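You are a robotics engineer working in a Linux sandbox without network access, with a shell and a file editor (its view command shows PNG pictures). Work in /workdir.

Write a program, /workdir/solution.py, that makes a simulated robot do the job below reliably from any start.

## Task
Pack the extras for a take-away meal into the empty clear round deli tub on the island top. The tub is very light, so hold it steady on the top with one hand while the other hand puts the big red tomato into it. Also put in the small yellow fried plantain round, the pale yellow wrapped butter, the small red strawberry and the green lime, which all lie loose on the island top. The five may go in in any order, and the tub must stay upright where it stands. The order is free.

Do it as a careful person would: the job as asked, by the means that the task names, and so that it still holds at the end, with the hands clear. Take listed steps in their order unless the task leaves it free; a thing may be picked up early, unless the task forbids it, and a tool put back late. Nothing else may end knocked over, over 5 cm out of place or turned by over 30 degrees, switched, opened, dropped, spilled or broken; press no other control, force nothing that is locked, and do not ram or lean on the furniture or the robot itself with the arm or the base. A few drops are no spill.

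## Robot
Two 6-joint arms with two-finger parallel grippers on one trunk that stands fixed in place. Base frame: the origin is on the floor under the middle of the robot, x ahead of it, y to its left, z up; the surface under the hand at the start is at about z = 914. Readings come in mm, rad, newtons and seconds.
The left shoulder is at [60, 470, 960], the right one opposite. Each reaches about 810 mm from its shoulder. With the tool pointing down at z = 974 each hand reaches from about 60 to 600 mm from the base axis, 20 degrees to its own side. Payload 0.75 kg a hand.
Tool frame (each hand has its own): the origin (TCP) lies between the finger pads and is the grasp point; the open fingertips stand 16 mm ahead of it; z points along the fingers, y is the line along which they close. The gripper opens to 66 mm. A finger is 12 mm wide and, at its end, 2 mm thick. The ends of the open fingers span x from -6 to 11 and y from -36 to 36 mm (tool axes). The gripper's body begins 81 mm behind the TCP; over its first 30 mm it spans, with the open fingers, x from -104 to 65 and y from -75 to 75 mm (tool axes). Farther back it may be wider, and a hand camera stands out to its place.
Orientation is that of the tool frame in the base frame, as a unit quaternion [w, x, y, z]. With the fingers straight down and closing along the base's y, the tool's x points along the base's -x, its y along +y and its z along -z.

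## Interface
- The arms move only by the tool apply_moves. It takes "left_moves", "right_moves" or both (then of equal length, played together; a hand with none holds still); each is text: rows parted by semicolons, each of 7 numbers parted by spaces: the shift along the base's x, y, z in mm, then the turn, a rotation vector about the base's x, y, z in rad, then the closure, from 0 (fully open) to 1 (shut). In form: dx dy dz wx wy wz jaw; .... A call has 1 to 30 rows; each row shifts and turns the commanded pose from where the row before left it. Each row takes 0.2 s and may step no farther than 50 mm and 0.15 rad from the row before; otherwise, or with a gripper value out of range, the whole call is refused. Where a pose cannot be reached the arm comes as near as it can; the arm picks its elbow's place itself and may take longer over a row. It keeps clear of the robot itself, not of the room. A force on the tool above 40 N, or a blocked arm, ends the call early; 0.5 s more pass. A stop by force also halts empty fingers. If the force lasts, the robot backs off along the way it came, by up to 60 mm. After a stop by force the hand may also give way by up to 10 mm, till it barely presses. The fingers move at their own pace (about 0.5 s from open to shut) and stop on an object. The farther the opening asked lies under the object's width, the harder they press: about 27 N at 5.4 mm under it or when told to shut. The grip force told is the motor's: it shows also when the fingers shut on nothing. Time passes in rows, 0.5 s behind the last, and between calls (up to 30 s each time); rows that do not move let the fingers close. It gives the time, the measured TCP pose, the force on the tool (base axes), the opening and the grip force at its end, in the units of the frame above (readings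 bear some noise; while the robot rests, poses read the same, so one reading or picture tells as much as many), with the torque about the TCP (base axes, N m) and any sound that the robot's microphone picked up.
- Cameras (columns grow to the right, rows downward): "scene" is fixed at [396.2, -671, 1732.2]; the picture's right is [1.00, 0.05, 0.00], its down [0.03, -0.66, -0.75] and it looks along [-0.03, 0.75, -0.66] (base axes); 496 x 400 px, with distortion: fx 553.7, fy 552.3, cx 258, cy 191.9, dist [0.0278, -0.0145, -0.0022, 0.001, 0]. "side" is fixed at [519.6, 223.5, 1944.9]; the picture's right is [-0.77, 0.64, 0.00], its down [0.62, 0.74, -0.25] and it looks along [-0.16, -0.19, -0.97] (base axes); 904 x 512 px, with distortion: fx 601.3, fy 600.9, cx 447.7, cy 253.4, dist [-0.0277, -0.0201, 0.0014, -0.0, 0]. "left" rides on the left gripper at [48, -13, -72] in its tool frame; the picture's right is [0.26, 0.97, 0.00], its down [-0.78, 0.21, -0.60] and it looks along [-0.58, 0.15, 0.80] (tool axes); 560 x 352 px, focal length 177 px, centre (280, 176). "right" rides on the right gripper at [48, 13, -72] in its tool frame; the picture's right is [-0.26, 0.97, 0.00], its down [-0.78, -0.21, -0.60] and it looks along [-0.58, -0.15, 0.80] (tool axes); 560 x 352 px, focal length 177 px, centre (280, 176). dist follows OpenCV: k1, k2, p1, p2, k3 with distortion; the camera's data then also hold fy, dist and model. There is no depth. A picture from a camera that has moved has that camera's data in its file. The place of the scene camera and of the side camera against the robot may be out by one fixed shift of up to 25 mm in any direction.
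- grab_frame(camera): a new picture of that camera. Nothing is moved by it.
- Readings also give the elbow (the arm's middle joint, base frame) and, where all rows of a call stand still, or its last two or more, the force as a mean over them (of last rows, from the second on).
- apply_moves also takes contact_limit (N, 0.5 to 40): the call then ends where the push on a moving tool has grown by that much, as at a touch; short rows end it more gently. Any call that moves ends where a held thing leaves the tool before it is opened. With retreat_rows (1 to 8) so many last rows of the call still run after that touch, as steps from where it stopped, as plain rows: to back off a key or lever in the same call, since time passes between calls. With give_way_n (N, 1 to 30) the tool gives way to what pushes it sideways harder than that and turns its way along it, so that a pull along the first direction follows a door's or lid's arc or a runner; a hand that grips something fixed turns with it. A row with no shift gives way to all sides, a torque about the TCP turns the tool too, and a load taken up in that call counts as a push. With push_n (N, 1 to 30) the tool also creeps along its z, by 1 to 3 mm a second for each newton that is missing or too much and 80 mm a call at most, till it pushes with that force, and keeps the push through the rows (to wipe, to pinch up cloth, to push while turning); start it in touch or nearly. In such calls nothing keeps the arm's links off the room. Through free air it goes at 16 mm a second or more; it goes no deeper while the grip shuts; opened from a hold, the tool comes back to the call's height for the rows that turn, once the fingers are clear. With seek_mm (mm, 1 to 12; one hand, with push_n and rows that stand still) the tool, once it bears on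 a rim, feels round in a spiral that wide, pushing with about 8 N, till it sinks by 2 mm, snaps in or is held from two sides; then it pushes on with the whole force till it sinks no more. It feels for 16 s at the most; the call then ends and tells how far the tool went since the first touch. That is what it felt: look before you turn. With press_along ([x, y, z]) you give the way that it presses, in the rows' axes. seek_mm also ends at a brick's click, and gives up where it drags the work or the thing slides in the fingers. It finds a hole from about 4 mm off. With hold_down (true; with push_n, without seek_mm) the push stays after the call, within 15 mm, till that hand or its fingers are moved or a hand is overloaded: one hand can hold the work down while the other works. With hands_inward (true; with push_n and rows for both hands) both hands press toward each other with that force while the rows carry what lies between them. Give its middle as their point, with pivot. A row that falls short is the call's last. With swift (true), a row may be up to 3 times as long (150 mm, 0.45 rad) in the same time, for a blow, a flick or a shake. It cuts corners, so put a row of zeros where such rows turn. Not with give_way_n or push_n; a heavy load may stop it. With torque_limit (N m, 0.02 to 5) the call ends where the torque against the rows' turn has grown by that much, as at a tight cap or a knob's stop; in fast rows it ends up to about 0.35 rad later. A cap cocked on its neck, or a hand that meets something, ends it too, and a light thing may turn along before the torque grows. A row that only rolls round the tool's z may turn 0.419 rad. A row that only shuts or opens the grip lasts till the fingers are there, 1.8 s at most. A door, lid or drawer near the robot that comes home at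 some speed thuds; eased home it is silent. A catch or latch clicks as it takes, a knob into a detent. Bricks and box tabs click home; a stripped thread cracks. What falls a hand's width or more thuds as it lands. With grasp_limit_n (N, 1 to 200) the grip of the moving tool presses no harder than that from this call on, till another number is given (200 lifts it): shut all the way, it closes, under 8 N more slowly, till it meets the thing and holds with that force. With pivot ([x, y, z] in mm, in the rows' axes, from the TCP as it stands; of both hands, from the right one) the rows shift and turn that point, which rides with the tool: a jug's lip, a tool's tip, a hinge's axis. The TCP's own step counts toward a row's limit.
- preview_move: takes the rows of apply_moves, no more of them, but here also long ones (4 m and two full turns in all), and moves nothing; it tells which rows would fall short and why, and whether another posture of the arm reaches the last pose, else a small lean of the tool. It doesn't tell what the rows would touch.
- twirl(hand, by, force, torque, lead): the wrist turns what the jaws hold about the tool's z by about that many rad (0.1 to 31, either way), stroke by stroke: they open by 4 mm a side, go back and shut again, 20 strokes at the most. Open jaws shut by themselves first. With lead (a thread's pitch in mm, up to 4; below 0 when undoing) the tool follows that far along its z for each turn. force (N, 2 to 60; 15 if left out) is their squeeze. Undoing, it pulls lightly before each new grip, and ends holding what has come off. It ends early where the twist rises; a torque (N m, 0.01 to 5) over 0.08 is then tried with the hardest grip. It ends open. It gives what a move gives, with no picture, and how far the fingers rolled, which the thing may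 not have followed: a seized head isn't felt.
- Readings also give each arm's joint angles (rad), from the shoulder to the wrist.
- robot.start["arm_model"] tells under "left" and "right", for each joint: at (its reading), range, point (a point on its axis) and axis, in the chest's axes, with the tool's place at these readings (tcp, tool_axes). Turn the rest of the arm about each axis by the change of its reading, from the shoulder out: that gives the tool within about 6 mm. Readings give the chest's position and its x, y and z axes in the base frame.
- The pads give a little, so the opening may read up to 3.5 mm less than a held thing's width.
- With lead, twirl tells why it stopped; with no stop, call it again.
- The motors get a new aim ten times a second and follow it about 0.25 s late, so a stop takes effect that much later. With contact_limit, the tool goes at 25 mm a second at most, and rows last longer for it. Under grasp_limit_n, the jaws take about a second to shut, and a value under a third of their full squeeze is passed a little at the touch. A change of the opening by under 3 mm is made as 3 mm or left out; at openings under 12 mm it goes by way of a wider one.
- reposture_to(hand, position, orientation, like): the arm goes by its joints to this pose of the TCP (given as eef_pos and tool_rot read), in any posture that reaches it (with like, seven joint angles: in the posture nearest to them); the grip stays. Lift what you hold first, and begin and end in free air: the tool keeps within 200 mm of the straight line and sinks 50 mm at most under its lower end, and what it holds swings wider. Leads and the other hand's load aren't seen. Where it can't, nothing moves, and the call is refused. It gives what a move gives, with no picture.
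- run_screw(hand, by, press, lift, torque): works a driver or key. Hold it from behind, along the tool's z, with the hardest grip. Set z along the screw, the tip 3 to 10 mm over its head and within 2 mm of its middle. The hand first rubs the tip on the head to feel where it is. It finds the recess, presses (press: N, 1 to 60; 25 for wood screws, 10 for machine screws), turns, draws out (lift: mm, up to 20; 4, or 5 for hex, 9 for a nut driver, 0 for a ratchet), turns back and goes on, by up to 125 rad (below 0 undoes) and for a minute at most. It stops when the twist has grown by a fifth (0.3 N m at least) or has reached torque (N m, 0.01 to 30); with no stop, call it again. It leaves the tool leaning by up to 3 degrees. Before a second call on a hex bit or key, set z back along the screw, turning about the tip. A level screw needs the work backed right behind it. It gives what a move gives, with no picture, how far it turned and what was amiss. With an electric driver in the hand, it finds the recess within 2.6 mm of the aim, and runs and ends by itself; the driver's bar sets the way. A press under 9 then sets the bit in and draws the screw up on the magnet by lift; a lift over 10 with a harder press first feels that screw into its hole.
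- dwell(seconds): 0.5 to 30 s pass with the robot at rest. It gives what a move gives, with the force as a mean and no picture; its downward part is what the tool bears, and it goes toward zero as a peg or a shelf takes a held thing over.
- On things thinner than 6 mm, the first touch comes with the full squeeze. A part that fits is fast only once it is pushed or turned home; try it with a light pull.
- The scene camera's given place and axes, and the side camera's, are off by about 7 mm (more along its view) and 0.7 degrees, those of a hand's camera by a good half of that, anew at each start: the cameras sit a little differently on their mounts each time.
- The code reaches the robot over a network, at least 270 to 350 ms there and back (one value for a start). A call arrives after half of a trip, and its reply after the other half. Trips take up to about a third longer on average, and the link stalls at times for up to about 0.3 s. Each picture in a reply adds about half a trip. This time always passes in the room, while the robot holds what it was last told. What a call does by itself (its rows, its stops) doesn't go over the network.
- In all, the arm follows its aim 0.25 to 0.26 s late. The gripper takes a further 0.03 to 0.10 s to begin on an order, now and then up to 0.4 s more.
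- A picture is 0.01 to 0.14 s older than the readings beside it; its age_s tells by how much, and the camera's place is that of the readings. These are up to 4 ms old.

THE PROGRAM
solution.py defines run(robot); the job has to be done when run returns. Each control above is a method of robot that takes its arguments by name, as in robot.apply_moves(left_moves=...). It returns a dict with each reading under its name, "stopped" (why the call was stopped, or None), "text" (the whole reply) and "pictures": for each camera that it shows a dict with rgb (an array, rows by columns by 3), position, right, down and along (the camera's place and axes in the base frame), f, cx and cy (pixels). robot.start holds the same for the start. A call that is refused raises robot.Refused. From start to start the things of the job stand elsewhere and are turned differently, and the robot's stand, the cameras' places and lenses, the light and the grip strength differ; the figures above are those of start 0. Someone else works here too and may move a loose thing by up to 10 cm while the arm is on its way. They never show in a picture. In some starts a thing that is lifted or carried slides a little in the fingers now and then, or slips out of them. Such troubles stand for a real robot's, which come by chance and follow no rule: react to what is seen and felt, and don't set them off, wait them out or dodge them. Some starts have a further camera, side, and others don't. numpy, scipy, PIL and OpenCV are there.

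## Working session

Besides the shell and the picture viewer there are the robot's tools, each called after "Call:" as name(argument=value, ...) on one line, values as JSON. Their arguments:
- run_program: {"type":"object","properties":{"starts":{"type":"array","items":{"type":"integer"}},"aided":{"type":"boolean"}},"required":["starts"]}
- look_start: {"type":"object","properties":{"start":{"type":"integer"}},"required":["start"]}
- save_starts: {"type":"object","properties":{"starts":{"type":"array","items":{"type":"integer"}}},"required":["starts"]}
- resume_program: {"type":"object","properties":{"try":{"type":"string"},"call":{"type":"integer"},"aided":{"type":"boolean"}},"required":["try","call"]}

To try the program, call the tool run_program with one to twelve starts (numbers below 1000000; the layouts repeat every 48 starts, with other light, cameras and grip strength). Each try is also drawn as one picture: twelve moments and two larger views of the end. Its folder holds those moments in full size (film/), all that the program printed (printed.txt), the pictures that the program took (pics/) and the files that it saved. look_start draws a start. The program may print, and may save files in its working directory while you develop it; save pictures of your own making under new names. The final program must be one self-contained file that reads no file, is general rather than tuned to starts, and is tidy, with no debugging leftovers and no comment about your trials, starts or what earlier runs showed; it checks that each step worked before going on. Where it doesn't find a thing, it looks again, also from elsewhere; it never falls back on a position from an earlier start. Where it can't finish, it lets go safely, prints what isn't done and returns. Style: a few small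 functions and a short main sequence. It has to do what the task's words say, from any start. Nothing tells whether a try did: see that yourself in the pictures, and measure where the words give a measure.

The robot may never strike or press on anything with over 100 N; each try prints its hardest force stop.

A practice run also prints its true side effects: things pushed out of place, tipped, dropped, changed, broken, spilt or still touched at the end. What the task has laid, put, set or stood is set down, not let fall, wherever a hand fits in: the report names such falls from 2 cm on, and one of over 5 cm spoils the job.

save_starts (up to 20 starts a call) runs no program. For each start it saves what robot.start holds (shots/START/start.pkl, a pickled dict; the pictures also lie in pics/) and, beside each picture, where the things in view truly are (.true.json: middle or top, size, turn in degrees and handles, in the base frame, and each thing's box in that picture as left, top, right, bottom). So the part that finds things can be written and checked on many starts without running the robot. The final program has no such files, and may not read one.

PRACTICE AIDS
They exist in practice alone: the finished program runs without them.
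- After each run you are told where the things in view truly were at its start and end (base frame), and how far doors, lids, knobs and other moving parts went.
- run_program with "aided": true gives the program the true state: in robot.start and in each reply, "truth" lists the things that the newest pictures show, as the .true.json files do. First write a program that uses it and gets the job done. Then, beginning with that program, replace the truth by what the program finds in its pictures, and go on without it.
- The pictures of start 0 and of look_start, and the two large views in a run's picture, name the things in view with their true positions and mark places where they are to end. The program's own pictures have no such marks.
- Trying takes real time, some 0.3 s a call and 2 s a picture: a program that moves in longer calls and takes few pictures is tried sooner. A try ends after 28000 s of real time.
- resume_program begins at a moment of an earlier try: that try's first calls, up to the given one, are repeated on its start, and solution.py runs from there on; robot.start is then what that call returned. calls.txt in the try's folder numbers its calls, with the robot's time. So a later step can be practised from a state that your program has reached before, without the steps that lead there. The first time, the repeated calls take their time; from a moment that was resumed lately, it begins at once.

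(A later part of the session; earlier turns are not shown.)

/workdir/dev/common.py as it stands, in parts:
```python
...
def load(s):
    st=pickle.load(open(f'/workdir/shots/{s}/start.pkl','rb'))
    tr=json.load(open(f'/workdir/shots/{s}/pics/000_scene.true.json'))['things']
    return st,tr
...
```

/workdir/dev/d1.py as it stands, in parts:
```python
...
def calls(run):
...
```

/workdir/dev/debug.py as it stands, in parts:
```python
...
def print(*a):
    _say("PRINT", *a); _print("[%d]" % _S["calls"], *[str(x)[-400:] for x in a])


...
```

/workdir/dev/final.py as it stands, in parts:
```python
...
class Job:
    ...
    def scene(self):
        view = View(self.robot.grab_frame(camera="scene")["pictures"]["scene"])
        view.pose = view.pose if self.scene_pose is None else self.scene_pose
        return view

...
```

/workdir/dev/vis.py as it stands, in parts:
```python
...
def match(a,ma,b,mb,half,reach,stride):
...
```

Call:
run_program(starts=[447783,962057,629897,572307,170762,791253,917865,374495,435763,668643,882471,657312])

```text
start 447783: the program ran to its end; ended at 389 s after 204 calls; force stops 0; side effects: none; picture: runs/041_start447783/film.png
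truly, at the start (base frame, mm): empty deli tub middle [450.0, 68.0, 953.0], turned -170.0 degrees; tomato middle [421.0, 216.0, 938.0], turned -93.0 degrees; fried plantain round middle [367.0, -95.0, 928.0], turned 78.0 degrees; wrapped butter middle [510.0, -145.0, 945.0], turned -139.0 degrees; hulled strawberry middle [377.0, -167.0, 927.0], turned -132.0 degrees; lime middle [500.0, -330.0, 933.0], turned -176.0 degrees; kitchen timer start button middle [616.0, 631.0, 948.0], slid to -0.0 (shut 0.0, open 3.0); kitchen timer dial middle [630.0, 668.0, 954.0], turned to 0.0 degrees (shut 0.0, open 270.0)
truly, at the end (base frame, mm): empty deli tub middle [457.0, 72.0, 953.0], turned -178.0 degrees; tomato middle [449.0, 83.0, 942.0], turned 27.0 degrees; fried plantain round middle [435.0, 58.0, 983.0], turned -4.0 degrees; wrapped butter middle [472.0, 55.0, 986.0], turned -157.0 degrees; hulled strawberry middle [486.0, 71.0, 931.0], turned -85.0 degrees; lime middle [438.0, 97.0, 982.0], turned -163.0 degrees; lid middle [598.0, -625.0, 1032.0], turned 180.0 degrees; yogurt tub middle [598.0, -625.0, 974.0], turned 180.0 degrees; lid middle [683.0, -543.0, 1113.0], turned -170.0 degrees; kitchen scale tare button middle [644.0, 305.0, 933.0], slid to -0.0 (shut 0.0, open 2.0); oil bottle middle [683.0, -543.0, 1016.0], turned -170.0 degrees; kitchen timer start button middle [616.0, 631.0, 948.0], slid to -0.0 (shut 0.0, open 3.0)
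truly, parts that move: kitchen timer start button slides from 0 (shut) to 3 (open) mm: -0 at the start, -0 to -0 on the way, -0 at the end; kitchen timer dial turns from 0 (shut) to 270 (open) degrees: 0 at the start, 0 to 0 on the way, 0 at the end; kitchen scale tare button slides from 0 (shut) to 2 (open) mm: -0 at the start, -0 to -0 on the way, -0 at the end; lunch box drawer slides from 0 (shut) to 298 (open) mm: 0 at the start, 0 to 0 on the way, 0 at the end; probe thermometer on button slides from 0 (shut) to 3 (open) mm: -0 at the start, -0 to -0 on the way, -0 at the end; linen top drawer slides from 0 (shut) to 298 (open) mm: -0 at the start, -0 to -0 on the way, -0 at the end

start 962057: the program ran to its end; ended at 368 s after 209 calls; force stops 0; side effects: none; picture: runs/041_start962057/film.png
truly, at the start (base frame, mm): empty deli tub middle [487.0, 146.0, 953.0], turned 158.0 degrees; tomato middle [437.0, 306.0, 938.0], turned -102.0 degrees; fried plantain round middle [326.0, 33.0, 928.0], turned -166.0 degrees; wrapped butter middle [465.0, -64.0, 945.0], turned -9.0 degrees; hulled strawberry middle [416.0, 37.0, 927.0], turned -30.0 degrees; lime middle [366.0, -160.0, 933.0], turned -95.0 degrees; lid middle [548.0, -425.0, 1032.0], turned 180.0 degrees; yogurt tub middle [548.0, -425.0, 974.0], turned 180.0 degrees; empty blue sachet middle [460.0, -615.0, 925.0], turned -150.0 degrees; vacuum flask lid middle [634.0, -508.0, 1071.0], turned 155.0 degrees; folded salmon slice middle [411.0, -748.0, 979.0], turned 163.0 degrees; folded salmon slice middle [467.0, -721.0, 981.0], turned 85.0 degrees; lid middle [633.0, -343.0, 1113.0], turned -170.0 degrees; folded salmon slice middle [422.0, -752.0, 956.0], turned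 127.0 degrees; folded salmon slice middle [473.0, -738.0, 965.0], turned 116.0 degrees; folded salmon slice middle [391.0, -791.0, 981.0], turned 164.0 degrees
truly, at the end (base frame, mm): empty deli tub middle [483.0, 144.0, 953.0], turned 171.0 degrees; tomato middle [470.0, 147.0, 942.0], turned -37.0 degrees; fried plantain round middle [461.0, 166.0, 984.0], turned 144.0 degrees; wrapped butter middle [505.0, 151.0, 971.0], turned -76.0 degrees; hulled strawberry middle [503.0, 130.0, 931.0], turned -26.0 degrees; lime middle [464.0, 123.0, 984.0], turned -158.0 degrees; lid middle [548.0, -425.0, 1032.0], turned 180.0 degrees; yogurt tub middle [548.0, -425.0, 974.0], turned 180.0 degrees; empty blue sachet middle [460.0, -615.0, 925.0], turned -150.0 degrees; lid middle [633.0, -343.0, 1113.0], turned -170.0 degrees; vacuum flask lid middle [634.0, -508.0, 1071.0], turned 155.0 degrees; kitchen scale tare button middle [594.0, 505.0, 933.0], slid to -0.0 (shut 0.0, open 2.0); oil bottle middle [633.0, -343.0, 1016.0], turned -170.0 degrees; folded salmon slice middle [467.0, -721.0, 981.0], turned 85.0 degrees; folded salmon slice middle [411.0, -748.0, 979.0], turned 163.0 degrees; vacuum flask middle [635.0, -505.0, 989.0], turned 155.0 degrees
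truly, parts that move: lunch box drawer slides from 0 (shut) to 298 (open) mm: 0 at the start, 0 to 0 on the way, 0 at the end; kitchen scale tare button slides from 0 (shut) to 2 (open) mm: -0 at the start, -0 to -0 on the way, -0 at the end; probe thermometer on button slides from 0 (shut) to 3 (open) mm: -0 at the start, -0 to -0 on the way, -0 at the end; cutlery top drawer slides from 0 (shut) to 298 (open) mm: 0 at the start, 0 to 0 on the way, 0 at the end

start 629897: the program ran to its end; ended at 334 s after 196 calls; force stops 0; side effects: none; picture: runs/041_start629897/film.png
truly, at the start (base frame, mm): empty deli tub middle [487.0, 146.0, 953.0], turned 158.0 degrees; tomato middle [437.0, 306.0, 938.0], turned -102.0 degrees; fried plantain round middle [326.0, 33.0, 928.0], turned -166.0 degrees; wrapped butter middle [465.0, -64.0, 945.0], turned -9.0 degrees; hulled strawberry middle [416.0, 37.0, 927.0], turned -30.0 degrees; lime middle [366.0, -160.0, 933.0], turned -95.0 degrees; lid middle [548.0, -425.0, 1032.0], turned 180.0 degrees; yogurt tub middle [548.0, -425.0, 974.0], turned 180.0 degrees; empty blue sachet middle [460.0, -615.0, 925.0], turned -150.0 degrees; vacuum flask lid middle [634.0, -508.0, 1071.0], turned 155.0 degrees; folded salmon slice middle [411.0, -748.0, 979.0], turned 163.0 degrees; lid middle [633.0, -343.0, 1113.0], turned -170.0 degrees; folded salmon slice middle [422.0, -752.0, 956.0], turned 127.0 degrees; folded salmon slice middle [391.0, -791.0, 981.0], turned 164.0 degrees; vacuum flask middle [635.0, -505.0, 989.0], turned 155.0 degrees; folded salmon slice middle [515.0, -740.0, 980.0], turned 45.0 degrees
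truly, at the end (base frame, mm): empty deli tub middle [488.0, 131.0, 953.0], turned 151.0 degrees; tomato middle [504.0, 137.0, 943.0], turned -22.0 degrees; fried plantain round middle [506.0, 155.0, 981.0], turned -151.0 degrees; wrapped butter middle [464.0, 140.0, 982.0], turned 112.0 degrees; hulled strawberry middle [474.0, 106.0, 931.0], turned 29.0 degrees; lime middle [510.0, 117.0, 985.0], turned 153.0 degrees; lid middle [548.0, -425.0, 1032.0], turned 180.0 degrees; yogurt tub middle [548.0, -425.0, 974.0], turned 180.0 degrees; empty blue sachet middle [460.0, -615.0, 925.0], turned -150.0 degrees; lid middle [633.0, -343.0, 1113.0], turned -170.0 degrees; vacuum flask lid middle [634.0, -508.0, 1071.0], turned 155.0 degrees; oil bottle middle [633.0, -343.0, 1016.0], turned -170.0 degrees; kitchen scale tare button middle [594.0, 505.0, 933.0], slid to -0.0 (shut 0.0, open 2.0); folded salmon slice middle [467.0, -721.0, 981.0], turned 85.0 degrees; folded salmon slice middle [411.0, -748.0, 979.0], turned 163.0 degrees; vacuum flask middle [635.0, -505.0, 989.0], turned 155.0 degrees
truly, parts that move: lunch box drawer slides from 0 (shut) to 298 (open) mm: 0 at the start, 0 to 0 on the way, 0 at the end; kitchen scale tare button slides from 0 (shut) to 2 (open) mm: -0 at the start, -0 to -0 on the way, -0 at the end; probe thermometer on button slides from 0 (shut) to 3 (open) mm: -0 at the start, -0 to -0 on the way, -0 at the end; cutlery top drawer slides from 0 (shut) to 298 (open) mm: 0 at the start, 0 to 0 on the way, 0 at the end

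start 572307: the program ran to its end; ended at 501 s after 282 calls; force stops 0; side effects: none; picture: runs/041_start572307/film.png
truly, at the start (base frame, mm): empty deli tub middle [510.0, 131.0, 953.0], turned -134.0 degrees; tomato middle [342.0, 245.0, 938.0], turned 150.0 degrees; fried plantain round middle [368.0, 31.0, 928.0], turned 30.0 degrees; wrapped butter middle [501.0, -34.0, 945.0], turned -83.0 degrees; hulled strawberry middle [567.0, -121.0, 927.0], turned -97.0 degrees; lime middle [427.0, -341.0, 933.0], turned 134.0 degrees; lid middle [598.0, -525.0, 1032.0], turned 180.0 degrees; yogurt tub middle [598.0, -525.0, 974.0], turned 180.0 degrees; lid middle [683.0, -443.0, 1113.0], turned -170.0 degrees; empty blue sachet middle [510.0, -715.0, 925.0], turned -150.0 degrees; oil bottle middle [683.0, -443.0, 1016.0], turned -170.0 degrees; vacuum flask lid middle [684.0, -608.0, 1071.0], turned 155.0 degrees; vacuum flask middle [685.0, -605.0, 989.0], turned 155.0 degrees; folded salmon slice middle [461.0, -848.0, 979.0], turned 163.0 degrees; folded salmon slice middle [517.0, -821.0, 981.0], turned 85.0 degrees
truly, at the end (base frame, mm): empty deli tub middle [502.0, 145.0, 953.0], turned -133.0 degrees; tomato middle [511.0, 136.0, 942.0], turned 88.0 degrees; fried plantain round middle [531.0, 149.0, 979.0], turned 48.0 degrees; wrapped butter middle [482.0, 159.0, 968.0], turned 53.0 degrees; hulled strawberry middle [504.0, 174.0, 929.0], turned 163.0 degrees; lime middle [504.0, 117.0, 987.0], turned -150.0 degrees; lid middle [598.0, -525.0, 1032.0], turned 180.0 degrees; yogurt tub middle [598.0, -525.0, 974.0], turned 180.0 degrees; lid middle [683.0, -443.0, 1113.0], turned -170.0 degrees; kitchen scale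 tare button middle [644.0, 405.0, 933.0], slid to -0.0 (shut 0.0, open 2.0); oil bottle middle [683.0, -443.0, 1016.0], turned -170.0 degrees; empty blue sachet middle [510.0, -715.0, 925.0], turned -150.0 degrees; vacuum flask lid middle [684.0, -608.0, 1071.0], turned 155.0 degrees
truly, parts that move: lunch box drawer slides from 0 (shut) to 298 (open) mm: 0 at the start, 0 to 0 on the way, 0 at the end; kitchen scale tare button slides from 0 (shut) to 2 (open) mm: -0 at the start, -0 to -0 on the way, -0 at the end; probe thermometer on button slides from 0 (shut) to 3 (open) mm: -0 at the start, -0 to -0 on the way, -0 at the end; linen top drawer slides from 0 (shut) to 298 (open) mm: -0 at the start, -0 to -0 on the way, -0 at the end; cutlery top drawer slides from 0 (shut) to 298 (open) mm: 0 at the start, 0 to 0 on the way, 0 at the end

start 170762: the program ran to its end; ended at 419 s after 229 calls; force stops 0; side effects: none; picture: runs/041_start170762/film.png
truly, at the start (base frame, mm): empty deli tub middle [484.0, -16.0, 953.0], turned -46.0 degrees; tomato middle [442.0, 211.0, 938.0], turned 12.0 degrees; fried plantain round middle [342.0, -12.0, 928.0], turned 10.0 degrees; wrapped butter middle [305.0, -177.0, 945.0], turned -7.0 degrees; hulled strawberry middle [497.0, -214.0, 927.0], turned -41.0 degrees; lime middle [344.0, -284.0, 933.0], turned -3.0 degrees; kitchen scale tare button middle [594.0, 355.0, 933.0], slid to -0.0 (shut 0.0, open 2.0); kitchen timer dial middle [580.0, 718.0, 954.0], turned to 0.0 degrees (shut 0.0, open 270.0); lunch box drawer middle [423.0, -65.0, 768.0], slid to 0.0 (shut 0.0, open 298.0); lid middle [633.0, -493.0, 1113.0], turned -170.0 degrees
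truly, at the end (base frame, mm): empty deli tub middle [497.0, -7.0, 953.0], turned -54.0 degrees; tomato middle [488.0, -18.0, 942.0], turned -36.0 degrees; fried plantain round middle [476.0, 19.0, 1000.0], turned 35.0 degrees; wrapped butter middle [515.0, 5.0, 977.0], turned 2.0 degrees; hulled strawberry middle [518.0, 9.0, 931.0], turned -20.0 degrees; lime middle [476.0, -23.0, 987.0], turned 16.0 degrees; lid middle [548.0, -575.0, 1032.0], turned 180.0 degrees; yogurt tub middle [548.0, -575.0, 974.0], turned 180.0 degrees; lid middle [633.0, -493.0, 1113.0], turned -170.0 degrees; kitchen scale tare button middle [594.0, 355.0, 933.0], slid to -0.0 (shut 0.0, open 2.0); oil bottle middle [633.0, -493.0, 1016.0], turned -170.0 degrees; vacuum flask lid middle [634.0, -658.0, 1071.0], turned 155.0 degrees; probe thermometer on button middle [676.0, -347.0, 936.0], slid to -0.0 (shut 0.0, open 3.0); empty blue sachet middle [460.0, -765.0, 925.0], turned -150.0 degrees; kitchen scale middle [680.0, 410.0, 923.0], turned -90.0 degrees; vacuum flask middle [635.0, -655.0, 989.0], turned 155.0 degrees
truly, parts that move: kitchen scale tare button slides from 0 (shut) to 2 (open) mm: -0 at the start, -0 to -0 on the way, -0 at the end; kitchen timer dial turns from 0 (shut) to 270 (open) degrees: 0 at the start, 0 to 0 on the way, 0 at the end; lunch box drawer slides from 0 (shut) to 298 (open) mm: 0 at the start, 0 to 0 on the way, 0 at the end; linen top drawer slides from 0 (shut) to 298 (open) mm: -0 at the start, -0 to -0 on the way, -0 at the end; probe thermometer on button slides from 0 (shut) to 3 (open) mm: -0 at the start, -0 to -0 on the way, -0 at the end; cutlery top drawer slides from 0 (shut) to 298 (open) mm: 0 at the start, 0 to 0 on the way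, 0 at the end

start 791253: the program ran to its end; ended at 358 s after 202 calls; force stops 0; side effects: none; picture: runs/041_start791253/film.png
truly, at the start (base frame, mm): empty deli tub middle [462.0, 190.0, 953.0], turned 79.0 degrees; tomato middle [350.0, 106.0, 938.0], turned 102.0 degrees; fried plantain round middle [357.0, 20.0, 928.0], turned -115.0 degrees; wrapped butter middle [450.0, -15.0, 945.0], turned -43.0 degrees; hulled strawberry middle [591.0, -25.0, 927.0], turned 13.0 degrees; lime middle [363.0, -141.0, 933.0], turned -79.0 degrees; lid middle [548.0, -475.0, 1032.0], turned 180.0 degrees; yogurt tub middle [548.0, -475.0, 974.0], turned 180.0 degrees; lid middle [633.0, -393.0, 1113.0], turned -170.0 degrees; empty blue sachet middle [460.0, -665.0, 925.0], turned -150.0 degrees; vacuum flask lid middle [634.0, -558.0, 1071.0], turned 155.0 degrees; oil bottle middle [633.0, -393.0, 1016.0], turned -170.0 degrees; vacuum flask middle [635.0, -555.0, 989.0], turned 155.0 degrees; folded salmon slice middle [467.0, -771.0, 981.0], turned 85.0 degrees; folded salmon slice middle [411.0, -798.0, 979.0], turned 163.0 degrees; folded salmon slice middle [445.0, -809.0, 987.0], turned 108.0 degrees
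truly, at the end (base frame, mm): empty deli tub middle [467.0, 187.0, 953.0], turned 77.0 degrees; tomato middle [471.0, 202.0, 942.0], turned 158.0 degrees; fried plantain round middle [482.0, 213.0, 979.0], turned -61.0 degrees; wrapped butter middle [466.0, 162.0, 984.0], turned -106.0 degrees; hulled strawberry middle [443.0, 178.0, 929.0], turned 118.0 degrees; lime middle [444.0, 201.0, 983.0], turned 97.0 degrees; lid middle [548.0, -475.0, 1032.0], turned 180.0 degrees; yogurt tub middle [548.0, -475.0, 974.0], turned 180.0 degrees; lid middle [633.0, -393.0, 1113.0], turned -170.0 degrees; oil bottle middle [633.0, -393.0, 1016.0], turned -170.0 degrees; empty blue sachet middle [460.0, -665.0, 925.0], turned -150.0 degrees; kitchen scale tare button middle [594.0, 455.0, 933.0], slid to -0.0 (shut 0.0, open 2.0); vacuum flask lid middle [634.0, -558.0, 1071.0], turned 155.0 degrees; vacuum flask middle [635.0, -555.0, 989.0], turned 155.0 degrees; cutlery top drawer middle [422.0, -545.0, 751.0], slid to 0.0 (shut 0.0, open 298.0); folded salmon slice middle [467.0, -771.0, 981.0], turned 85.0 degrees
truly, parts that move: lunch box drawer slides from 0 (shut) to 298 (open) mm: 0 at the start, 0 to 0 on the way, 0 at the end; kitchen scale tare button slides from 0 (shut) to 2 (open) mm: -0 at the start, -0 to -0 on the way, -0 at the end; probe thermometer on button slides from 0 (shut) to 3 (open) mm: -0 at the start, -0 to -0 on the way, -0 at the end; cutlery top drawer slides from 0 (shut) to 298 (open) mm: 0 at the start, 0 to 0 on the way, 0 at the end

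start 917865: the program ran to its end; ended at 452 s after 251 calls; force stops 0; side effects: none; picture: runs/041_start917865/film.png
truly, at the start (base frame, mm): empty deli tub middle [515.0, 90.0, 953.0], turned -3.0 degrees; tomato middle [416.0, 319.0, 938.0], turned -175.0 degrees; fried plantain round middle [355.0, 54.0, 928.0], turned 155.0 degrees; wrapped butter middle [335.0, -175.0, 945.0], turned 18.0 degrees; hulled strawberry middle [623.0, -32.0, 927.0], turned 165.0 degrees; lime middle [524.0, -331.0, 933.0], turned 121.0 degrees; kitchen scale tare button middle [644.0, 455.0, 933.0], slid to -0.0 (shut 0.0, open 2.0)
truly, at the end (base frame, mm): empty deli tub middle [533.0, 96.0, 953.0], turned 2.0 degrees; tomato middle [523.0, 102.0, 942.0], turned -71.0 degrees; fried plantain round middle [510.0, 116.0, 987.0], turned 42.0 degrees; wrapped butter middle [555.0, 106.0, 973.0], turned -55.0 degrees; hulled strawberry middle [554.0, 77.0, 931.0], turned 133.0 degrees; lime middle [511.0, 78.0, 982.0], turned 178.0 degrees; lid middle [598.0, -475.0, 1032.0], turned 180.0 degrees; yogurt tub middle [598.0, -475.0, 974.0], turned 180.0 degrees; lid middle [683.0, -393.0, 1113.0], turned -170.0 degrees; empty blue sachet middle [510.0, -665.0, 925.0], turned -150.0 degrees; kitchen scale tare button middle [644.0, 455.0, 933.0], slid to -0.0 (shut 0.0, open 2.0); oil bottle middle [683.0, -393.0, 1016.0], turned -170.0 degrees; vacuum flask lid middle [684.0, -558.0, 1071.0], turned 155.0 degrees; cutlery top drawer middle [472.0, -545.0, 751.0], slid to 0.0 (shut 0.0, open 298.0); vacuum flask middle [685.0, -555.0, 989.0], turned 155.0 degrees; folded salmon slice middle [461.0, -798.0, 979.0], turned 163.0 degrees
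truly, parts that move: kitchen scale tare button slides from 0 (shut) to 2 (open) mm: -0 at the start, -0 to -0 on the way, -0 at the end; lunch box drawer slides from 0 (shut) to 298 (open) mm: 0 at the start, 0 to 0 on the way, 0 at the end; probe thermometer on button slides from 0 (shut) to 3 (open) mm: -0 at the start, -0 to -0 on the way, -0 at the end; cutlery top drawer slides from 0 (shut) to 298 (open) mm: 0 at the start, 0 to 0 on the way, 0 at the end

start 374495: the program ran to its end; ended at 559 s after 304 calls; force stops 0; side effects: none; picture: runs/041_start374495/film.png
truly, at the start (base frame, mm): empty deli tub middle [462.0, 39.0, 953.0], turned 79.0 degrees; tomato middle [404.0, 199.0, 938.0], turned -87.0 degrees; fried plantain round middle [278.0, 30.0, 928.0], turned 28.0 degrees; wrapped butter middle [426.0, -125.0, 945.0], turned 74.0 degrees; hulled strawberry middle [496.0, -87.0, 927.0], turned -168.0 degrees; lime middle [442.0, -291.0, 933.0], turned -127.0 degrees; lunch box drawer middle [423.0, 35.0, 768.0], slid to 0.0 (shut 0.0, open 298.0)
truly, at the end (base frame, mm): empty deli tub middle [467.0, 30.0, 953.0], turned 101.0 degrees; tomato middle [455.0, 39.0, 943.0], turned -132.0 degrees; fried plantain round middle [445.0, 62.0, 1002.0], turned -11.0 degrees; wrapped butter middle [459.0, 11.0, 977.0], turned 133.0 degrees; hulled strawberry middle [473.0, 5.0, 933.0], turned -86.0 degrees; lime middle [490.0, 50.0, 997.0], turned -124.0 degrees; lid middle [548.0, -475.0, 1032.0], turned 180.0 degrees; yogurt tub middle [548.0, -475.0, 974.0], turned 180.0 degrees; lid middle [633.0, -393.0, 1113.0], turned -170.0 degrees; empty blue sachet middle [460.0, -665.0, 925.0], turned -150.0 degrees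; oil bottle middle [633.0, -393.0, 1016.0], turned -170.0 degrees; vacuum flask lid middle [634.0, -558.0, 1071.0], turned 155.0 degrees; vacuum flask middle [635.0, -555.0, 989.0], turned 155.0 degrees; cutlery top drawer middle [422.0, -545.0, 751.0], slid to 0.0 (shut 0.0, open 298.0); folded salmon slice middle [467.0, -771.0, 981.0], turned 85.0 degrees; folded salmon slice middle [411.0, -798.0, 979.0], turned 163.0 degrees
truly, parts that move: lunch box drawer slides from 0 (shut) to 298 (open) mm: 0 at the start, 0 to 0 on the way, 0 at the end; kitchen scale tare button slides from 0 (shut) to 2 (open) mm: -0 at the start, -0 to -0 on the way, -0 at the end; probe thermometer on button slides from 0 (shut) to 3 (open) mm: -0 at the start, -0 to -0 on the way, -0 at the end; cutlery top drawer slides from 0 (shut) to 298 (open) mm: 0 at the start, 0 to 0 on the way, 0 at the end
Setback: the butter slipped from the fingers
Setback: the butter is not seen in the tub

start 435763: the program ran to its end; ended at 419 s after 234 calls; force stops 0; side effects: none; picture: runs/041_start435763/film.png
truly, at the start (base frame, mm): empty deli tub middle [454.0, 124.0, 953.0], turned -66.0 degrees; tomato middle [405.0, 409.0, 938.0], turned -30.0 degrees; fried plantain round middle [266.0, 242.0, 928.0], turned 51.0 degrees; wrapped butter middle [302.0, -50.0, 945.0], turned -35.0 degrees; hulled strawberry middle [498.0, -164.0, 927.0], turned -73.0 degrees; lime middle [399.0, -195.0, 933.0], turned 30.0 degrees; lid middle [548.0, -425.0, 1032.0], turned 180.0 degrees; yogurt tub middle [548.0, -425.0, 974.0], turned 180.0 degrees; empty blue sachet middle [460.0, -615.0, 925.0], turned -150.0 degrees; vacuum flask lid middle [634.0, -508.0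, 1071.0], turned 155.0 degrees; folded salmon slice middle [411.0, -748.0, 979.0], turned 163.0 degrees; folded salmon slice middle [467.0, -721.0, 981.0], turned 85.0 degrees; lid middle [633.0, -343.0, 1113.0], turned -170.0 degrees; folded salmon slice middle [445.0, -759.0, 987.0], turned 108.0 degrees; folded salmon slice middle [422.0, -752.0, 956.0], turned 127.0 degrees; folded salmon slice middle [473.0, -738.0, 965.0], turned 116.0 degrees
truly, at the end (base frame, mm): empty deli tub middle [455.0, 117.0, 953.0], turned -61.0 degrees; tomato middle [441.0, 125.0, 942.0], turned 94.0 degrees; fried plantain round middle [440.0, 145.0, 982.0], turned -18.0 degrees; wrapped butter middle [480.0, 118.0, 971.0], turned -85.0 degrees; hulled strawberry middle [480.0, 132.0, 931.0], turned 69.0 degrees; lime middle [434.0, 102.0, 984.0], turned 53.0 degrees; lid middle [548.0, -425.0, 1032.0], turned 180.0 degrees; yogurt tub middle [548.0, -425.0, 974.0], turned 180.0 degrees; empty blue sachet middle [460.0, -615.0, 925.0], turned -150.0 degrees; lid middle [633.0, -343.0, 1113.0], turned -170.0 degrees; vacuum flask lid middle [634.0, -508.0, 1071.0], turned 155.0 degrees; kitchen scale tare button middle [594.0, 505.0, 933.0], slid to -0.0 (shut 0.0, open 2.0); oil bottle middle [633.0, -343.0, 1016.0], turned -170.0 degrees; folded salmon slice middle [467.0, -721.0, 981.0], turned 85.0 degrees; folded salmon slice middle [411.0, -748.0, 979.0], turned 163.0 degrees; vacuum flask middle [635.0, -505.0, 989.0], turned 155.0 degrees
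truly, parts that move: lunch box drawer slides from 0 (shut) to 298 (open) mm: 0 at the start, 0 to 0 on the way, 0 at the end; kitchen scale tare button slides from 0 (shut) to 2 (open) mm: -0 at the start, -0 to -0 on the way, -0 at the end; probe thermometer on button slides from 0 (shut) to 3 (open) mm: -0 at the start, -0 to -0 on the way, -0 at the end; cutlery top drawer slides from 0 (shut) to 298 (open) mm: 0 at the start, 0 to 0 on the way, 0 at the end

start 668643: the program ran to its end; ended at 501 s after 286 calls; force stops 0; side effects: none; picture: runs/041_start668643/film.png
truly, at the start (base frame, mm): empty deli tub middle [510.0, 131.0, 953.0], turned -134.0 degrees; tomato middle [342.0, 245.0, 938.0], turned 150.0 degrees; fried plantain round middle [368.0, 31.0, 928.0], turned 30.0 degrees; wrapped butter middle [501.0, -34.0, 945.0], turned -83.0 degrees; hulled strawberry middle [567.0, -121.0, 927.0], turned -97.0 degrees; lime middle [427.0, -341.0, 933.0], turned 134.0 degrees
truly, at the end (base frame, mm): empty deli tub middle [508.0, 119.0, 953.0], turned -141.0 degrees; tomato middle [496.0, 128.0, 942.0], turned -126.0 degrees; fried plantain round middle [477.0, 123.0, 979.0], turned 19.0 degrees; wrapped butter middle [510.0, 95.0, 976.0], turned -93.0 degrees; hulled strawberry middle [537.0, 117.0, 931.0], turned -71.0 degrees; lime middle [511.0, 147.0, 989.0], turned -126.0 degrees; lid middle [598.0, -525.0, 1032.0], turned 180.0 degrees; yogurt tub middle [598.0, -525.0, 974.0], turned 180.0 degrees; lid middle [683.0, -443.0, 1113.0], turned -170.0 degrees; kitchen scale tare button middle [644.0, 405.0, 933.0], slid to -0.0 (shut 0.0, open 2.0); oil bottle middle [683.0, -443.0, 1016.0], turned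 -170.0 degrees; empty blue sachet middle [510.0, -715.0, 925.0], turned -150.0 degrees; vacuum flask lid middle [683.0, -608.0, 1071.0], turned 155.0 degrees
truly, parts that move: lunch box drawer slides from 0 (shut) to 298 (open) mm: 0 at the start, 0 to 0 on the way, 0 at the end; kitchen scale tare button slides from 0 (shut) to 2 (open) mm: -0 at the start, -0 to -0 on the way, -0 at the end; probe thermometer on button slides from 0 (shut) to 3 (open) mm: -0 at the start, -0 to -0 on the way, -0 at the end; linen top drawer slides from 0 (shut) to 298 (open) mm: -0 at the start, -0 to -0 on the way, -0 at the end; kitchen timer start button slides from 0 (shut) to 3 (open) mm: -0 at the start, -0 to -0 on the way, -0 at the end; cutlery top drawer slides from 0 (shut) to 298 (open) mm: 0 at the start, 0 to 0 on the way, 0 at the end

start 882471: the program ran to its end; ended at 358 s after 205 calls; force stops 0; side effects: none; picture: runs/041_start882471/film.png
truly, at the start (base frame, mm): empty deli tub middle [450.0, 68.0, 953.0], turned -170.0 degrees; tomato middle [421.0, 216.0, 938.0], turned -93.0 degrees; fried plantain round middle [367.0, -95.0, 928.0], turned 78.0 degrees; wrapped butter middle [510.0, -145.0, 945.0], turned -139.0 degrees; hulled strawberry middle [377.0, -167.0, 927.0], turned -132.0 degrees; lime middle [500.0, -330.0, 933.0], turned -176.0 degrees; kitchen timer dial middle [630.0, 668.0, 954.0], turned to 0.0 degrees (shut 0.0, open 270.0)
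truly, at the end (base frame, mm): empty deli tub middle [452.0, 62.0, 953.0], turned -175.0 degrees; tomato middle [439.0, 59.0, 942.0], turned -46.0 degrees; fried plantain round middle [436.0, 92.0, 998.0], turned 1.0 degrees; wrapped butter middle [472.0, 51.0, 987.0], turned 124.0 degrees; hulled strawberry middle [477.0, 55.0, 931.0], turned -65.0 degrees; lime middle [427.0, 55.0, 985.0], turned -150.0 degrees; lid middle [598.0, -625.0, 1032.0], turned 180.0 degrees; yogurt tub middle [598.0, -625.0, 974.0], turned 180.0 degrees; lid middle [683.0, -543.0, 1113.0], turned -170.0 degrees; oil bottle middle [683.0, -543.0, 1016.0], turned -170.0 degrees
truly, parts that move: kitchen timer dial turns from 0 (shut) to 270 (open) degrees: 0 at the start, 0 to 0 on the way, 0 at the end; lunch box drawer slides from 0 (shut) to 298 (open) mm: 0 at the start, 0 to 0 on the way, 0 at the end; kitchen scale tare button slides from 0 (shut) to 2 (open) mm: -0 at the start, -0 to -0 on the way, -0 at the end; probe thermometer on button slides from 0 (shut) to 3 (open) mm: -0 at the start, -0 to -0 on the way, -0 at the end; linen top drawer slides from 0 (shut) to 298 (open) mm: -0 at the start, -0 to -0 on the way, -0 at the end; kitchen timer start button slides from 0 (shut) to 3 (open) mm: -0 at the start, -0 to -0 on the way, -0 at the end

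start 657312: the program ran to its end; ended at 498 s after 275 calls; force stops 0; side effects: none; picture: runs/041_start657312/film.png
truly, at the start (base frame, mm): empty deli tub middle [529.0, 170.0, 953.0], turned 136.0 degrees; tomato middle [384.0, 342.0, 938.0], turned 67.0 degrees; fried plantain round middle [392.0, 190.0, 928.0], turned -23.0 degrees; wrapped butter middle [456.0, 34.0, 945.0], turned 88.0 degrees; hulled strawberry middle [407.0, -147.0, 927.0], turned -29.0 degrees; lime middle [509.0, -140.0, 933.0], turned -121.0 degrees; lid middle [598.0, -475.0, 1032.0], turned 180.0 degrees; yogurt tub middle [598.0, -475.0, 974.0], turned 180.0 degrees; empty blue sachet middle [510.0, -665.0, 925.0], turned -150.0 degrees; lid middle [683.0, -393.0, 1113.0], turned -170.0 degrees; vacuum flask lid middle [684.0, -558.0, 1071.0], turned 155.0 degrees; folded salmon slice middle [517.0, -771.0, 981.0], turned 85.0 degrees; oil bottle middle [683.0, -393.0, 1016.0], turned -170.0 degrees; vacuum flask middle [685.0, -555.0, 989.0], turned 155.0 degrees; folded salmon slice middle [441.0, -841.0, 981.0], turned 164.0 degrees; cutlery top drawer middle [472.0, -545.0, 751.0], slid to 0.0 (shut 0.0, open 298.0)
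truly, at the end (base frame, mm): empty deli tub middle [529.0, 172.0, 953.0], turned 138.0 degrees; tomato middle [520.0, 163.0, 942.0], turned 118.0 degrees; fried plantain round middle [533.0, 143.0, 987.0], turned 54.0 degrees; wrapped butter middle [540.0, 189.0, 991.0], turned -45.0 degrees; hulled strawberry middle [553.0, 186.0, 932.0], turned 33.0 degrees; lime middle [498.0, 167.0, 980.0], turned -78.0 degrees; lid middle [598.0, -475.0, 1032.0], turned 180.0 degrees; yogurt tub middle [598.0, -475.0, 974.0], turned 180.0 degrees; empty blue sachet middle [510.0, -665.0, 925.0], turned -150.0 degrees; lid middle [683.0, -393.0, 1113.0], turned -170.0 degrees; kitchen scale tare button middle [644.0, 455.0, 933.0], slid to -0.0 (shut 0.0, open 2.0); oil bottle middle [683.0, -393.0, 1016.0], turned -170.0 degrees; vacuum flask lid middle [684.0, -558.0, 1071.0], turned 155.0 degrees; cutlery top drawer middle [472.0, -545.0, 751.0], slid to 0.0 (shut 0.0, open 298.0); folded salmon slice middle [461.0, -798.0, 979.0], turned 163.0 degrees; vacuum flask middle [685.0, -555.0, 989.0], turned 155.0 degrees
truly, parts that move: cutlery top drawer slides from 0 (shut) to 298 (open) mm: 0 at the start, 0 to 0 on the way, 0 at the end; lunch box drawer slides from 0 (shut) to 298 (open) mm: 0 at the start, 0 to 0 on the way, 0 at the end; kitchen scale tare button slides from 0 (shut) to 2 (open) mm: -0 at the start, -0 to -0 on the way, -0 at the end; probe thermometer on button slides from 0 (shut) to 3 (open) mm: -0 at the start, -0 to -0 on the way, -0 at the end; linen top drawer slides from 0 (shut) to 298 (open) mm: -0 at the start, -0 to -0 on the way, -0 at the end
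Setback: the plantain is not between the fingers
```

```bash
cd /workdir/runs; python3 - <<'E'
import cv2,glob,numpy as np,json
ends={447783:(457,72),962057:(483,144),629897:(488,131),572307:(502,145),170762:(497,-7),791253:(467,187),917865:(533,96),374495:(467,30),435763:(455,117),668643:(508,119),882471:(452,62),657312:(529,172)}
T=[]
for s,(x,y) in ends.items():
    f=sorted(glob.glob(f'041_start{s}/pics/*scene.png'))[-1]; c=json.load(open(f[:-4]+'.json'))
    p=np.array([x,y,970.])-c['position']; z=p@c['along']; u,v=int(c['cx']+c['f']*(p@c['right'])/z),int(c['cy']+c['f']*(p@c['down'])/z)
    im=cv2.resize(cv2.imread(f)[v-42:v+42,u-42:u+42],None,fx=4,fy=4,interpolation=cv2.INTER_CUBIC)
    cv2.putText(im,str(s),(4,18),0,.6,(0,0,255),2); T.append(im)
cv2.imwrite('/tmp/m.png',np.vstack([np.hstack(T[i:i+4]) for i in range(0,12,4)]))
E
```

```text
(no output)
```

View /tmp/m.png

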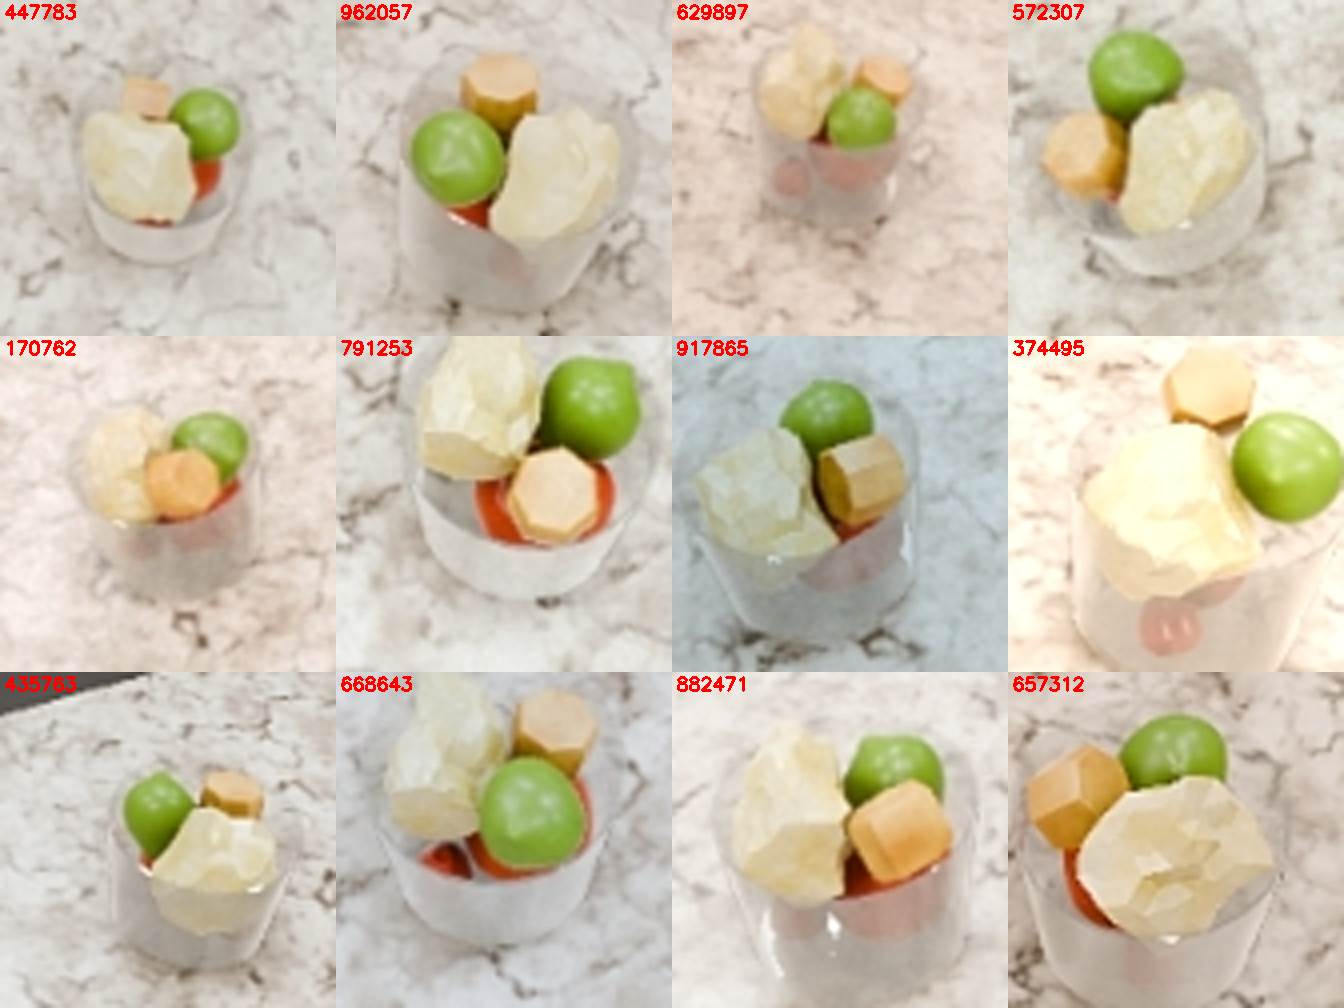

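View /workdir/runs/041_start374495/film.png

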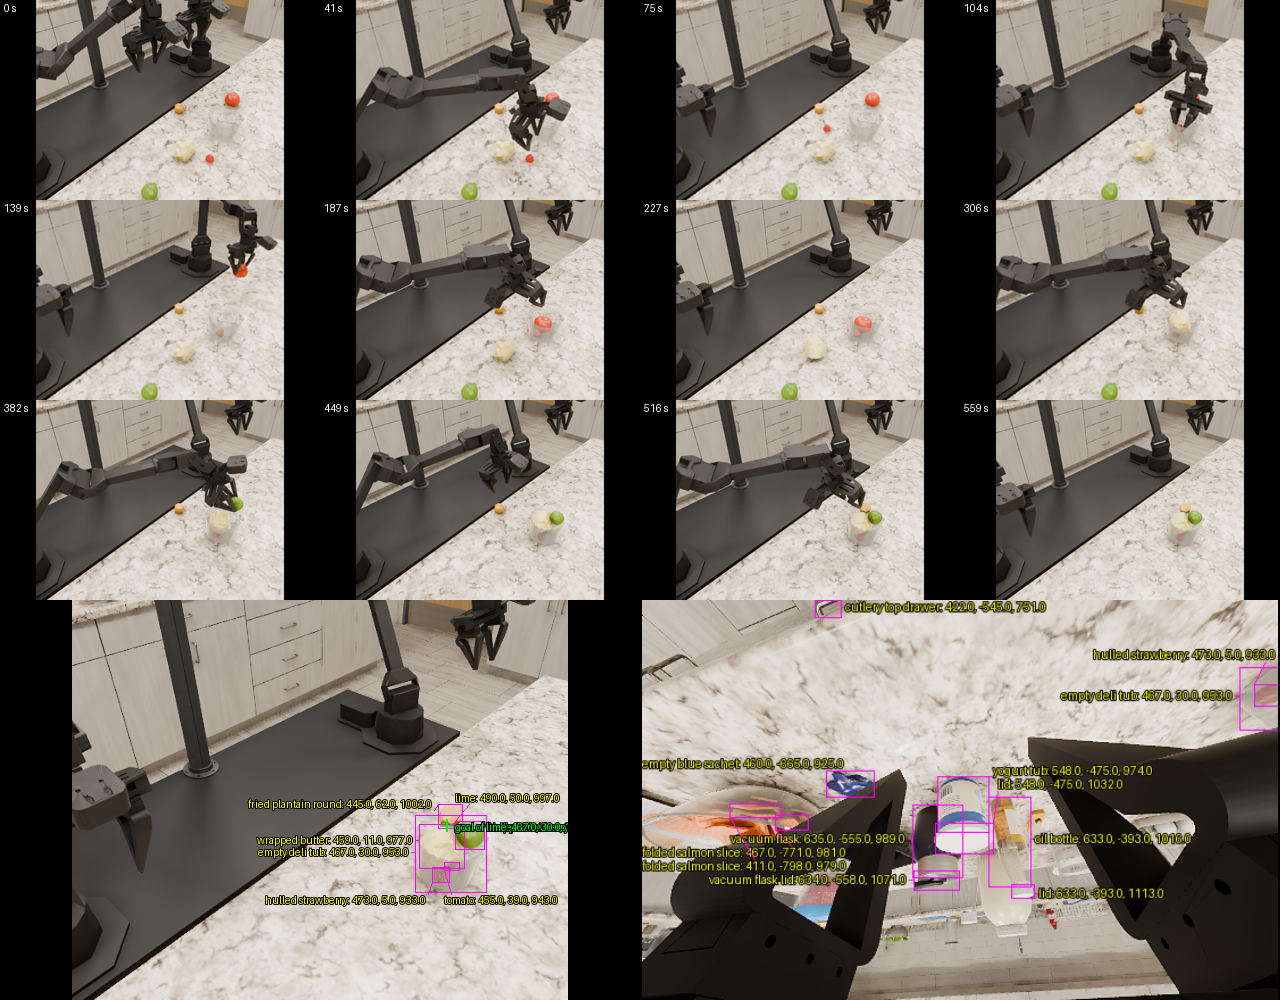

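```bash
cd /workdir/dev; cat > e18.py <<'E'
import pickle,sys,glob,re,numpy as np
np.set_printoptions(precision=0,suppress=True,linewidth=200)
for run in sorted(sum([glob.glob('/workdir/runs/'+a+'*') for a in sys.argv[1:]],[])):
    try: start,C=pickle.load(open(run+'/calls.pkl','rb'))
    except Exception: continue
    if not C[-1][3]: continue
    L=open(run+'/log.txt').read().split('\n')
    num=lambda l:int(re.match(r'\[ *(\d+)',l).group(1))
    def pol(n,f):
        T=C[min(n,len(C)-1)][3]; p=np.array(T[f]['centre'])-[*T['deli tub']['centre'][:2],914]
        return 'r%2.0f b%4.0f z%2.0f'%(np.hypot(*p[:2]),np.degrees(np.arctan2(p[1],p[0])),p[2])+(' t%3d'%T[f]['tilt'] if f[0] in 'pb' else '')
    for k,l in enumerate(L):
        if '-- tuck_in' in l and l.split()[-1] in('plantain','lime'):
            f=l.split()[-1]
            j=[j for j in range(k+1,len(L)) if '-- check' in L[j] or '==' in L[j]][0]
            tips=[x for m in L[k:j] for x in re.findall(r'PRESS tip (\d+)',m)]
            low=[m for m in L[k:j] if 'lowered' in m]
            ang=re.findall(r'\[([-\d. ]+)\]',low[0])[1] if low else ''
            print(run.split('/')[-1].replace('start',''),f[:4],pol(num(l),f),'>',pol(num(L[j])+4,f),'| B',pol(num(l),'butter'),'| L',pol(num(l),'lime') if f[0]=='p' else '','| tips',' '.join(tips),'|',' '.join(ang.split()))
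E
python3 e18.py 03[3-8] 040
```

```text
034_170 lime r30 b 132 z87 > r27 b 124 z77 | B r25 b -40 z67 t 85 | L  | tips 117 109 101 97 95 | 20. 25. -5.
034_170 plan r30 b-139 z74 t 77 > r30 b-136 z68 t 98 | B r25 b -40 z67 t 80 | L r27 b 124 z77 | tips 103 98 90 87 82 | 17. 18. -3.
034_189 plan r39 b  32 z93 t 48 > r38 b  33 z90 t 32 | B r18 b -90 z72 t 65 | L r27 b  96 z70 | tips 115 110 109 | 18. -17. 4.
034_192 lime r34 b-166 z93 > r33 b 173 z90 | B r12 b  35 z69 t 71 | L  | tips 122 113 110 109 | 10. -7. 1.
034_192 plan r35 b -80 z90 t 61 > r34 b -83 z88 t 56 | B r11 b  38 z69 t 72 | L r33 b 173 z90 | tips 115 108 106 104 | 20. -11. 1.
034_196 plan r30 b 163 z72 t109 > r29 b 162 z70 t120 | B r24 b -95 z64 t 83 | L r30 b  73 z73 | tips 105 98 88 86 | 22. 25. -8.
034_200 plan r31 b  79 z75 t 72 > r30 b  76 z64 t 87 | B r23 b -50 z65 t 78 | L r27 b 167 z73 | tips 101 96 91 85 84 | 23. -21. 4.
034_212 lime r26 b 121 z74 > r26 b 118 z72 | B r24 b -95 z72 t 92 | L  | tips 108 102 97 96 | 30. -26. 7.
034_212 plan r38 b  17 z92 t 60 > r35 b  16 z90 t 61 | B r22 b -95 z72 t 93 | L r26 b 118 z72 | tips 118 115 113 113 | 36. -36. -3.
034_214 plan r32 b 136 z84 t 39 > r33 b 134 z82 t 26 | B r25 b  37 z56 t136 | L r27 b-117 z70 | tips 110 102 97 95 94 | -0. 0. -0.
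034_219 plan r41 b  45 z90 t 28 > r39 b  46 z89 t 30 | B r25 b -69 z73 t 93 | L r27 b 110 z71 | tips 109 107 106 | 22. -6. 1.
035_189 plan r39 b  32 z93 t 48 > r36 b  28 z92 t 49 | B r18 b -90 z72 t 65 | L r27 b  96 z70 | tips 119 115 112 112 97 95 94 | -15. -57. 24.
035_189 plan r36 b  28 z92 t 49 > r43 b  24 z92 t 32 | B r19 b-106 z72 t 67 | L r28 b 120 z71 | tips 111 105 93 88 86 | -0. -43. 27.
037_141 lime r26 b-143 z88 > r28 b 172 z76 | B r19 b  12 z74 t 53 | L  | tips 119 108 102 94 87 | 32. 43. -13.
037_141 plan r34 b-109 z82 t 48 > r34 b-107 z81 t 53 | B r20 b  11 z74 t 52 | L r28 b 172 z76 | tips 105 99 98 | 16. -13. 12.
037_146 plan r32 b  86 z87 t 68 > r29 b  90 z82 t 76 | B r24 b -42 z64 t 84 | L r26 b 173 z73 | tips 115 109 104 102 99 98 | 25. 40. -106.
037_148 lime r31 b 109 z78 > r30 b 102 z74 | B r23 b -75 z66 t 91 | L  | tips 111 106 100 94 91 90 | 25. 34. -8.
037_148 plan r29 b-174 z76 t  4 > r31 b-165 z63 t 15 | B r23 b -72 z69 t 89 | L r30 b 102 z74 | tips 106 97 89 84 | 15. -14. 2.
037_152 plan r31 b  58 z83 t 54 > r28 b  58 z79 t 57 | B r25 b-157 z61 t149 | L r26 b -11 z65 | tips 107 98 96 95 | 22. -23. 5.
037_164 plan r43 b  28 z95 t 63 > r42 b  25 z95 t 69 | B r24 b -57 z63 t 85 | L r27 b 117 z70 | tips 119 118 | 40. -32. 14.
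037_180 lime r31 b 153 z87 > r32 b 156 z85 | B r21 b -61 z70 t106 | L  | tips 113 108 107 | 35. 45. -15.
037_180 plan r34 b  60 z87 t 53 > r34 b  60 z87 t 54 | B r20 b -63 z71 t106 | L r32 b 156 z86 | tips 113 111 111 | 14. -34. 5.
037_189 lime r26 b-159 z76 > r25 b-153 z69 | B r19 b   6 z75 t 56 | L  | tips 108 101 93 86 | 35. 42. -14.
037_189 plan r28 b 125 z80 t 71 > r27 b 124 z74 t 75 | B r21 b   8 z77 t 50 | L r25 b-154 z69 | tips 112 103 96 95 | 14. -10. 1.
037_192 lime r25 b-119 z77 > r28 b-163 z70 | B r19 b  72 z80 t 57 | L  | tips 105 98 90 | 16. -11. 2.
037_212 lime r28 b  77 z81 > r27 b  86 z73 | B r25 b -97 z72 t 87 | L  | tips 108 105 102 101 | 33. -27. 9.
037_212 plan r35 b  18 z89 t115 > r36 b  13 z89 t133 | B r27 b-103 z72 t 85 | L r26 b  79 z72 | tips 112 109 108 | 24. -54. -26.
037_214 lime r34 b  34 z88 > r33 b  35 z83 | B r21 b-115 z65 t114 | L  | tips 113 103 100 100 | 2. -1. -0.
037_214 plan r35 b 134 z89 t 63 > r34 b 135 z87 t 59 | B r21 b-113 z65 t113 | L r33 b  35 z84 | tips 121 112 105 104 | -0. 0. -0.
038_277 lime r28 b  58 z77 > r28 b  60 z76 | B r22 b-126 z72 t 95 | L  | tips 107 101 100 | 30. 40. -115.
038_277 plan r33 b 135 z88 t 59 > r31 b 138 z87 t 62 | B r22 b-122 z72 t 91 | L r29 b  61 z76 | tips 120 110 106 105 | 10. -17. 2.
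038_285 plan r33 b  59 z82 t 36 > r30 b  50 z70 t 42 | B r20 b-160 z78 t 95 | L r27 b  -6 z64 | tips 99 95 89 84 | 16. -12. 2.
038_290 plan r33 b 168 z87 t 57 > r32 b 167 z86 t 57 | B r22 b -60 z61 t107 | L r30 b  84 z67 | tips 118 112 106 105 | 8. -8. 1.
038_292 plan r34 b  80 z82 t 43 > r34 b  80 z81 t 50 | B r24 b -60 z67 t 84 | L r30 b 157 z69 | tips 109 104 104 | 28. 35. 10.
038_296 plan r33 b  76 z85 t 35 > r32 b  66 z78 t 56 | B r18 b -49 z66 t 77 | L r30 b 152 z70 | tips 107 100 94 91 90 | 39. 36. -68.
038_308 lime r28 b  27 z73 > r28 b  23 z72 | B r19 b-162 z74 t 87 | L  | tips 103 103 | 40. 52. 28.
038_308 plan r36 b -32 z93 t 53 > r34 b -30 z91 t 54 | B r17 b-167 z71 t 79 | L r29 b  16 z72 | tips 117 112 110 109 | 43. 36. -16.
038_324 lime r31 b 127 z80 > r30 b 124 z78 | B r22 b -72 z64 t116 | L  | tips 107 105 | 37. 50. -17.
038_324 plan r34 b  30 z86 t 50 > r34 b  27 z86 t 51 | B r22 b -74 z65 t118 | L r30 b 124 z78 | tips 110 108 108 | 10. -40. 5.
038_333 lime r28 b-167 z89 > r27 b-163 z74 | B r18 b  -9 z75 t 61 | L  | tips 119 113 101 97 96 | 35. 44. -15.
038_333 plan r29 b 112 z80 t 18 > r31 b 105 z65 t 11 | B r18 b  -6 z76 t 64 | L r28 b-161 z73 | tips 98 90 83 | 10. -9. 1.
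040_193689 plan r29 b 166 z78 t 42 > r30 b 172 z71 t 44 | B r24 b  48 z59 t107 | L r27 b-105 z72 | tips 103 96 92 88 86 | 13. -10. 1.
040_216196 lime r35 b 112 z90 > r34 b 107 z89 | B r24 b -30 z69 t 84 | L  | tips 116 115 | 26. 34. -8.
040_216196 plan r28 b 180 z66 t 32 > r28 b 178 z66 t 30 | B r24 b -38 z68 t 83 | L r33 b 106 z90 | tips 104 96 87 84 | 19. -4. -24.
```

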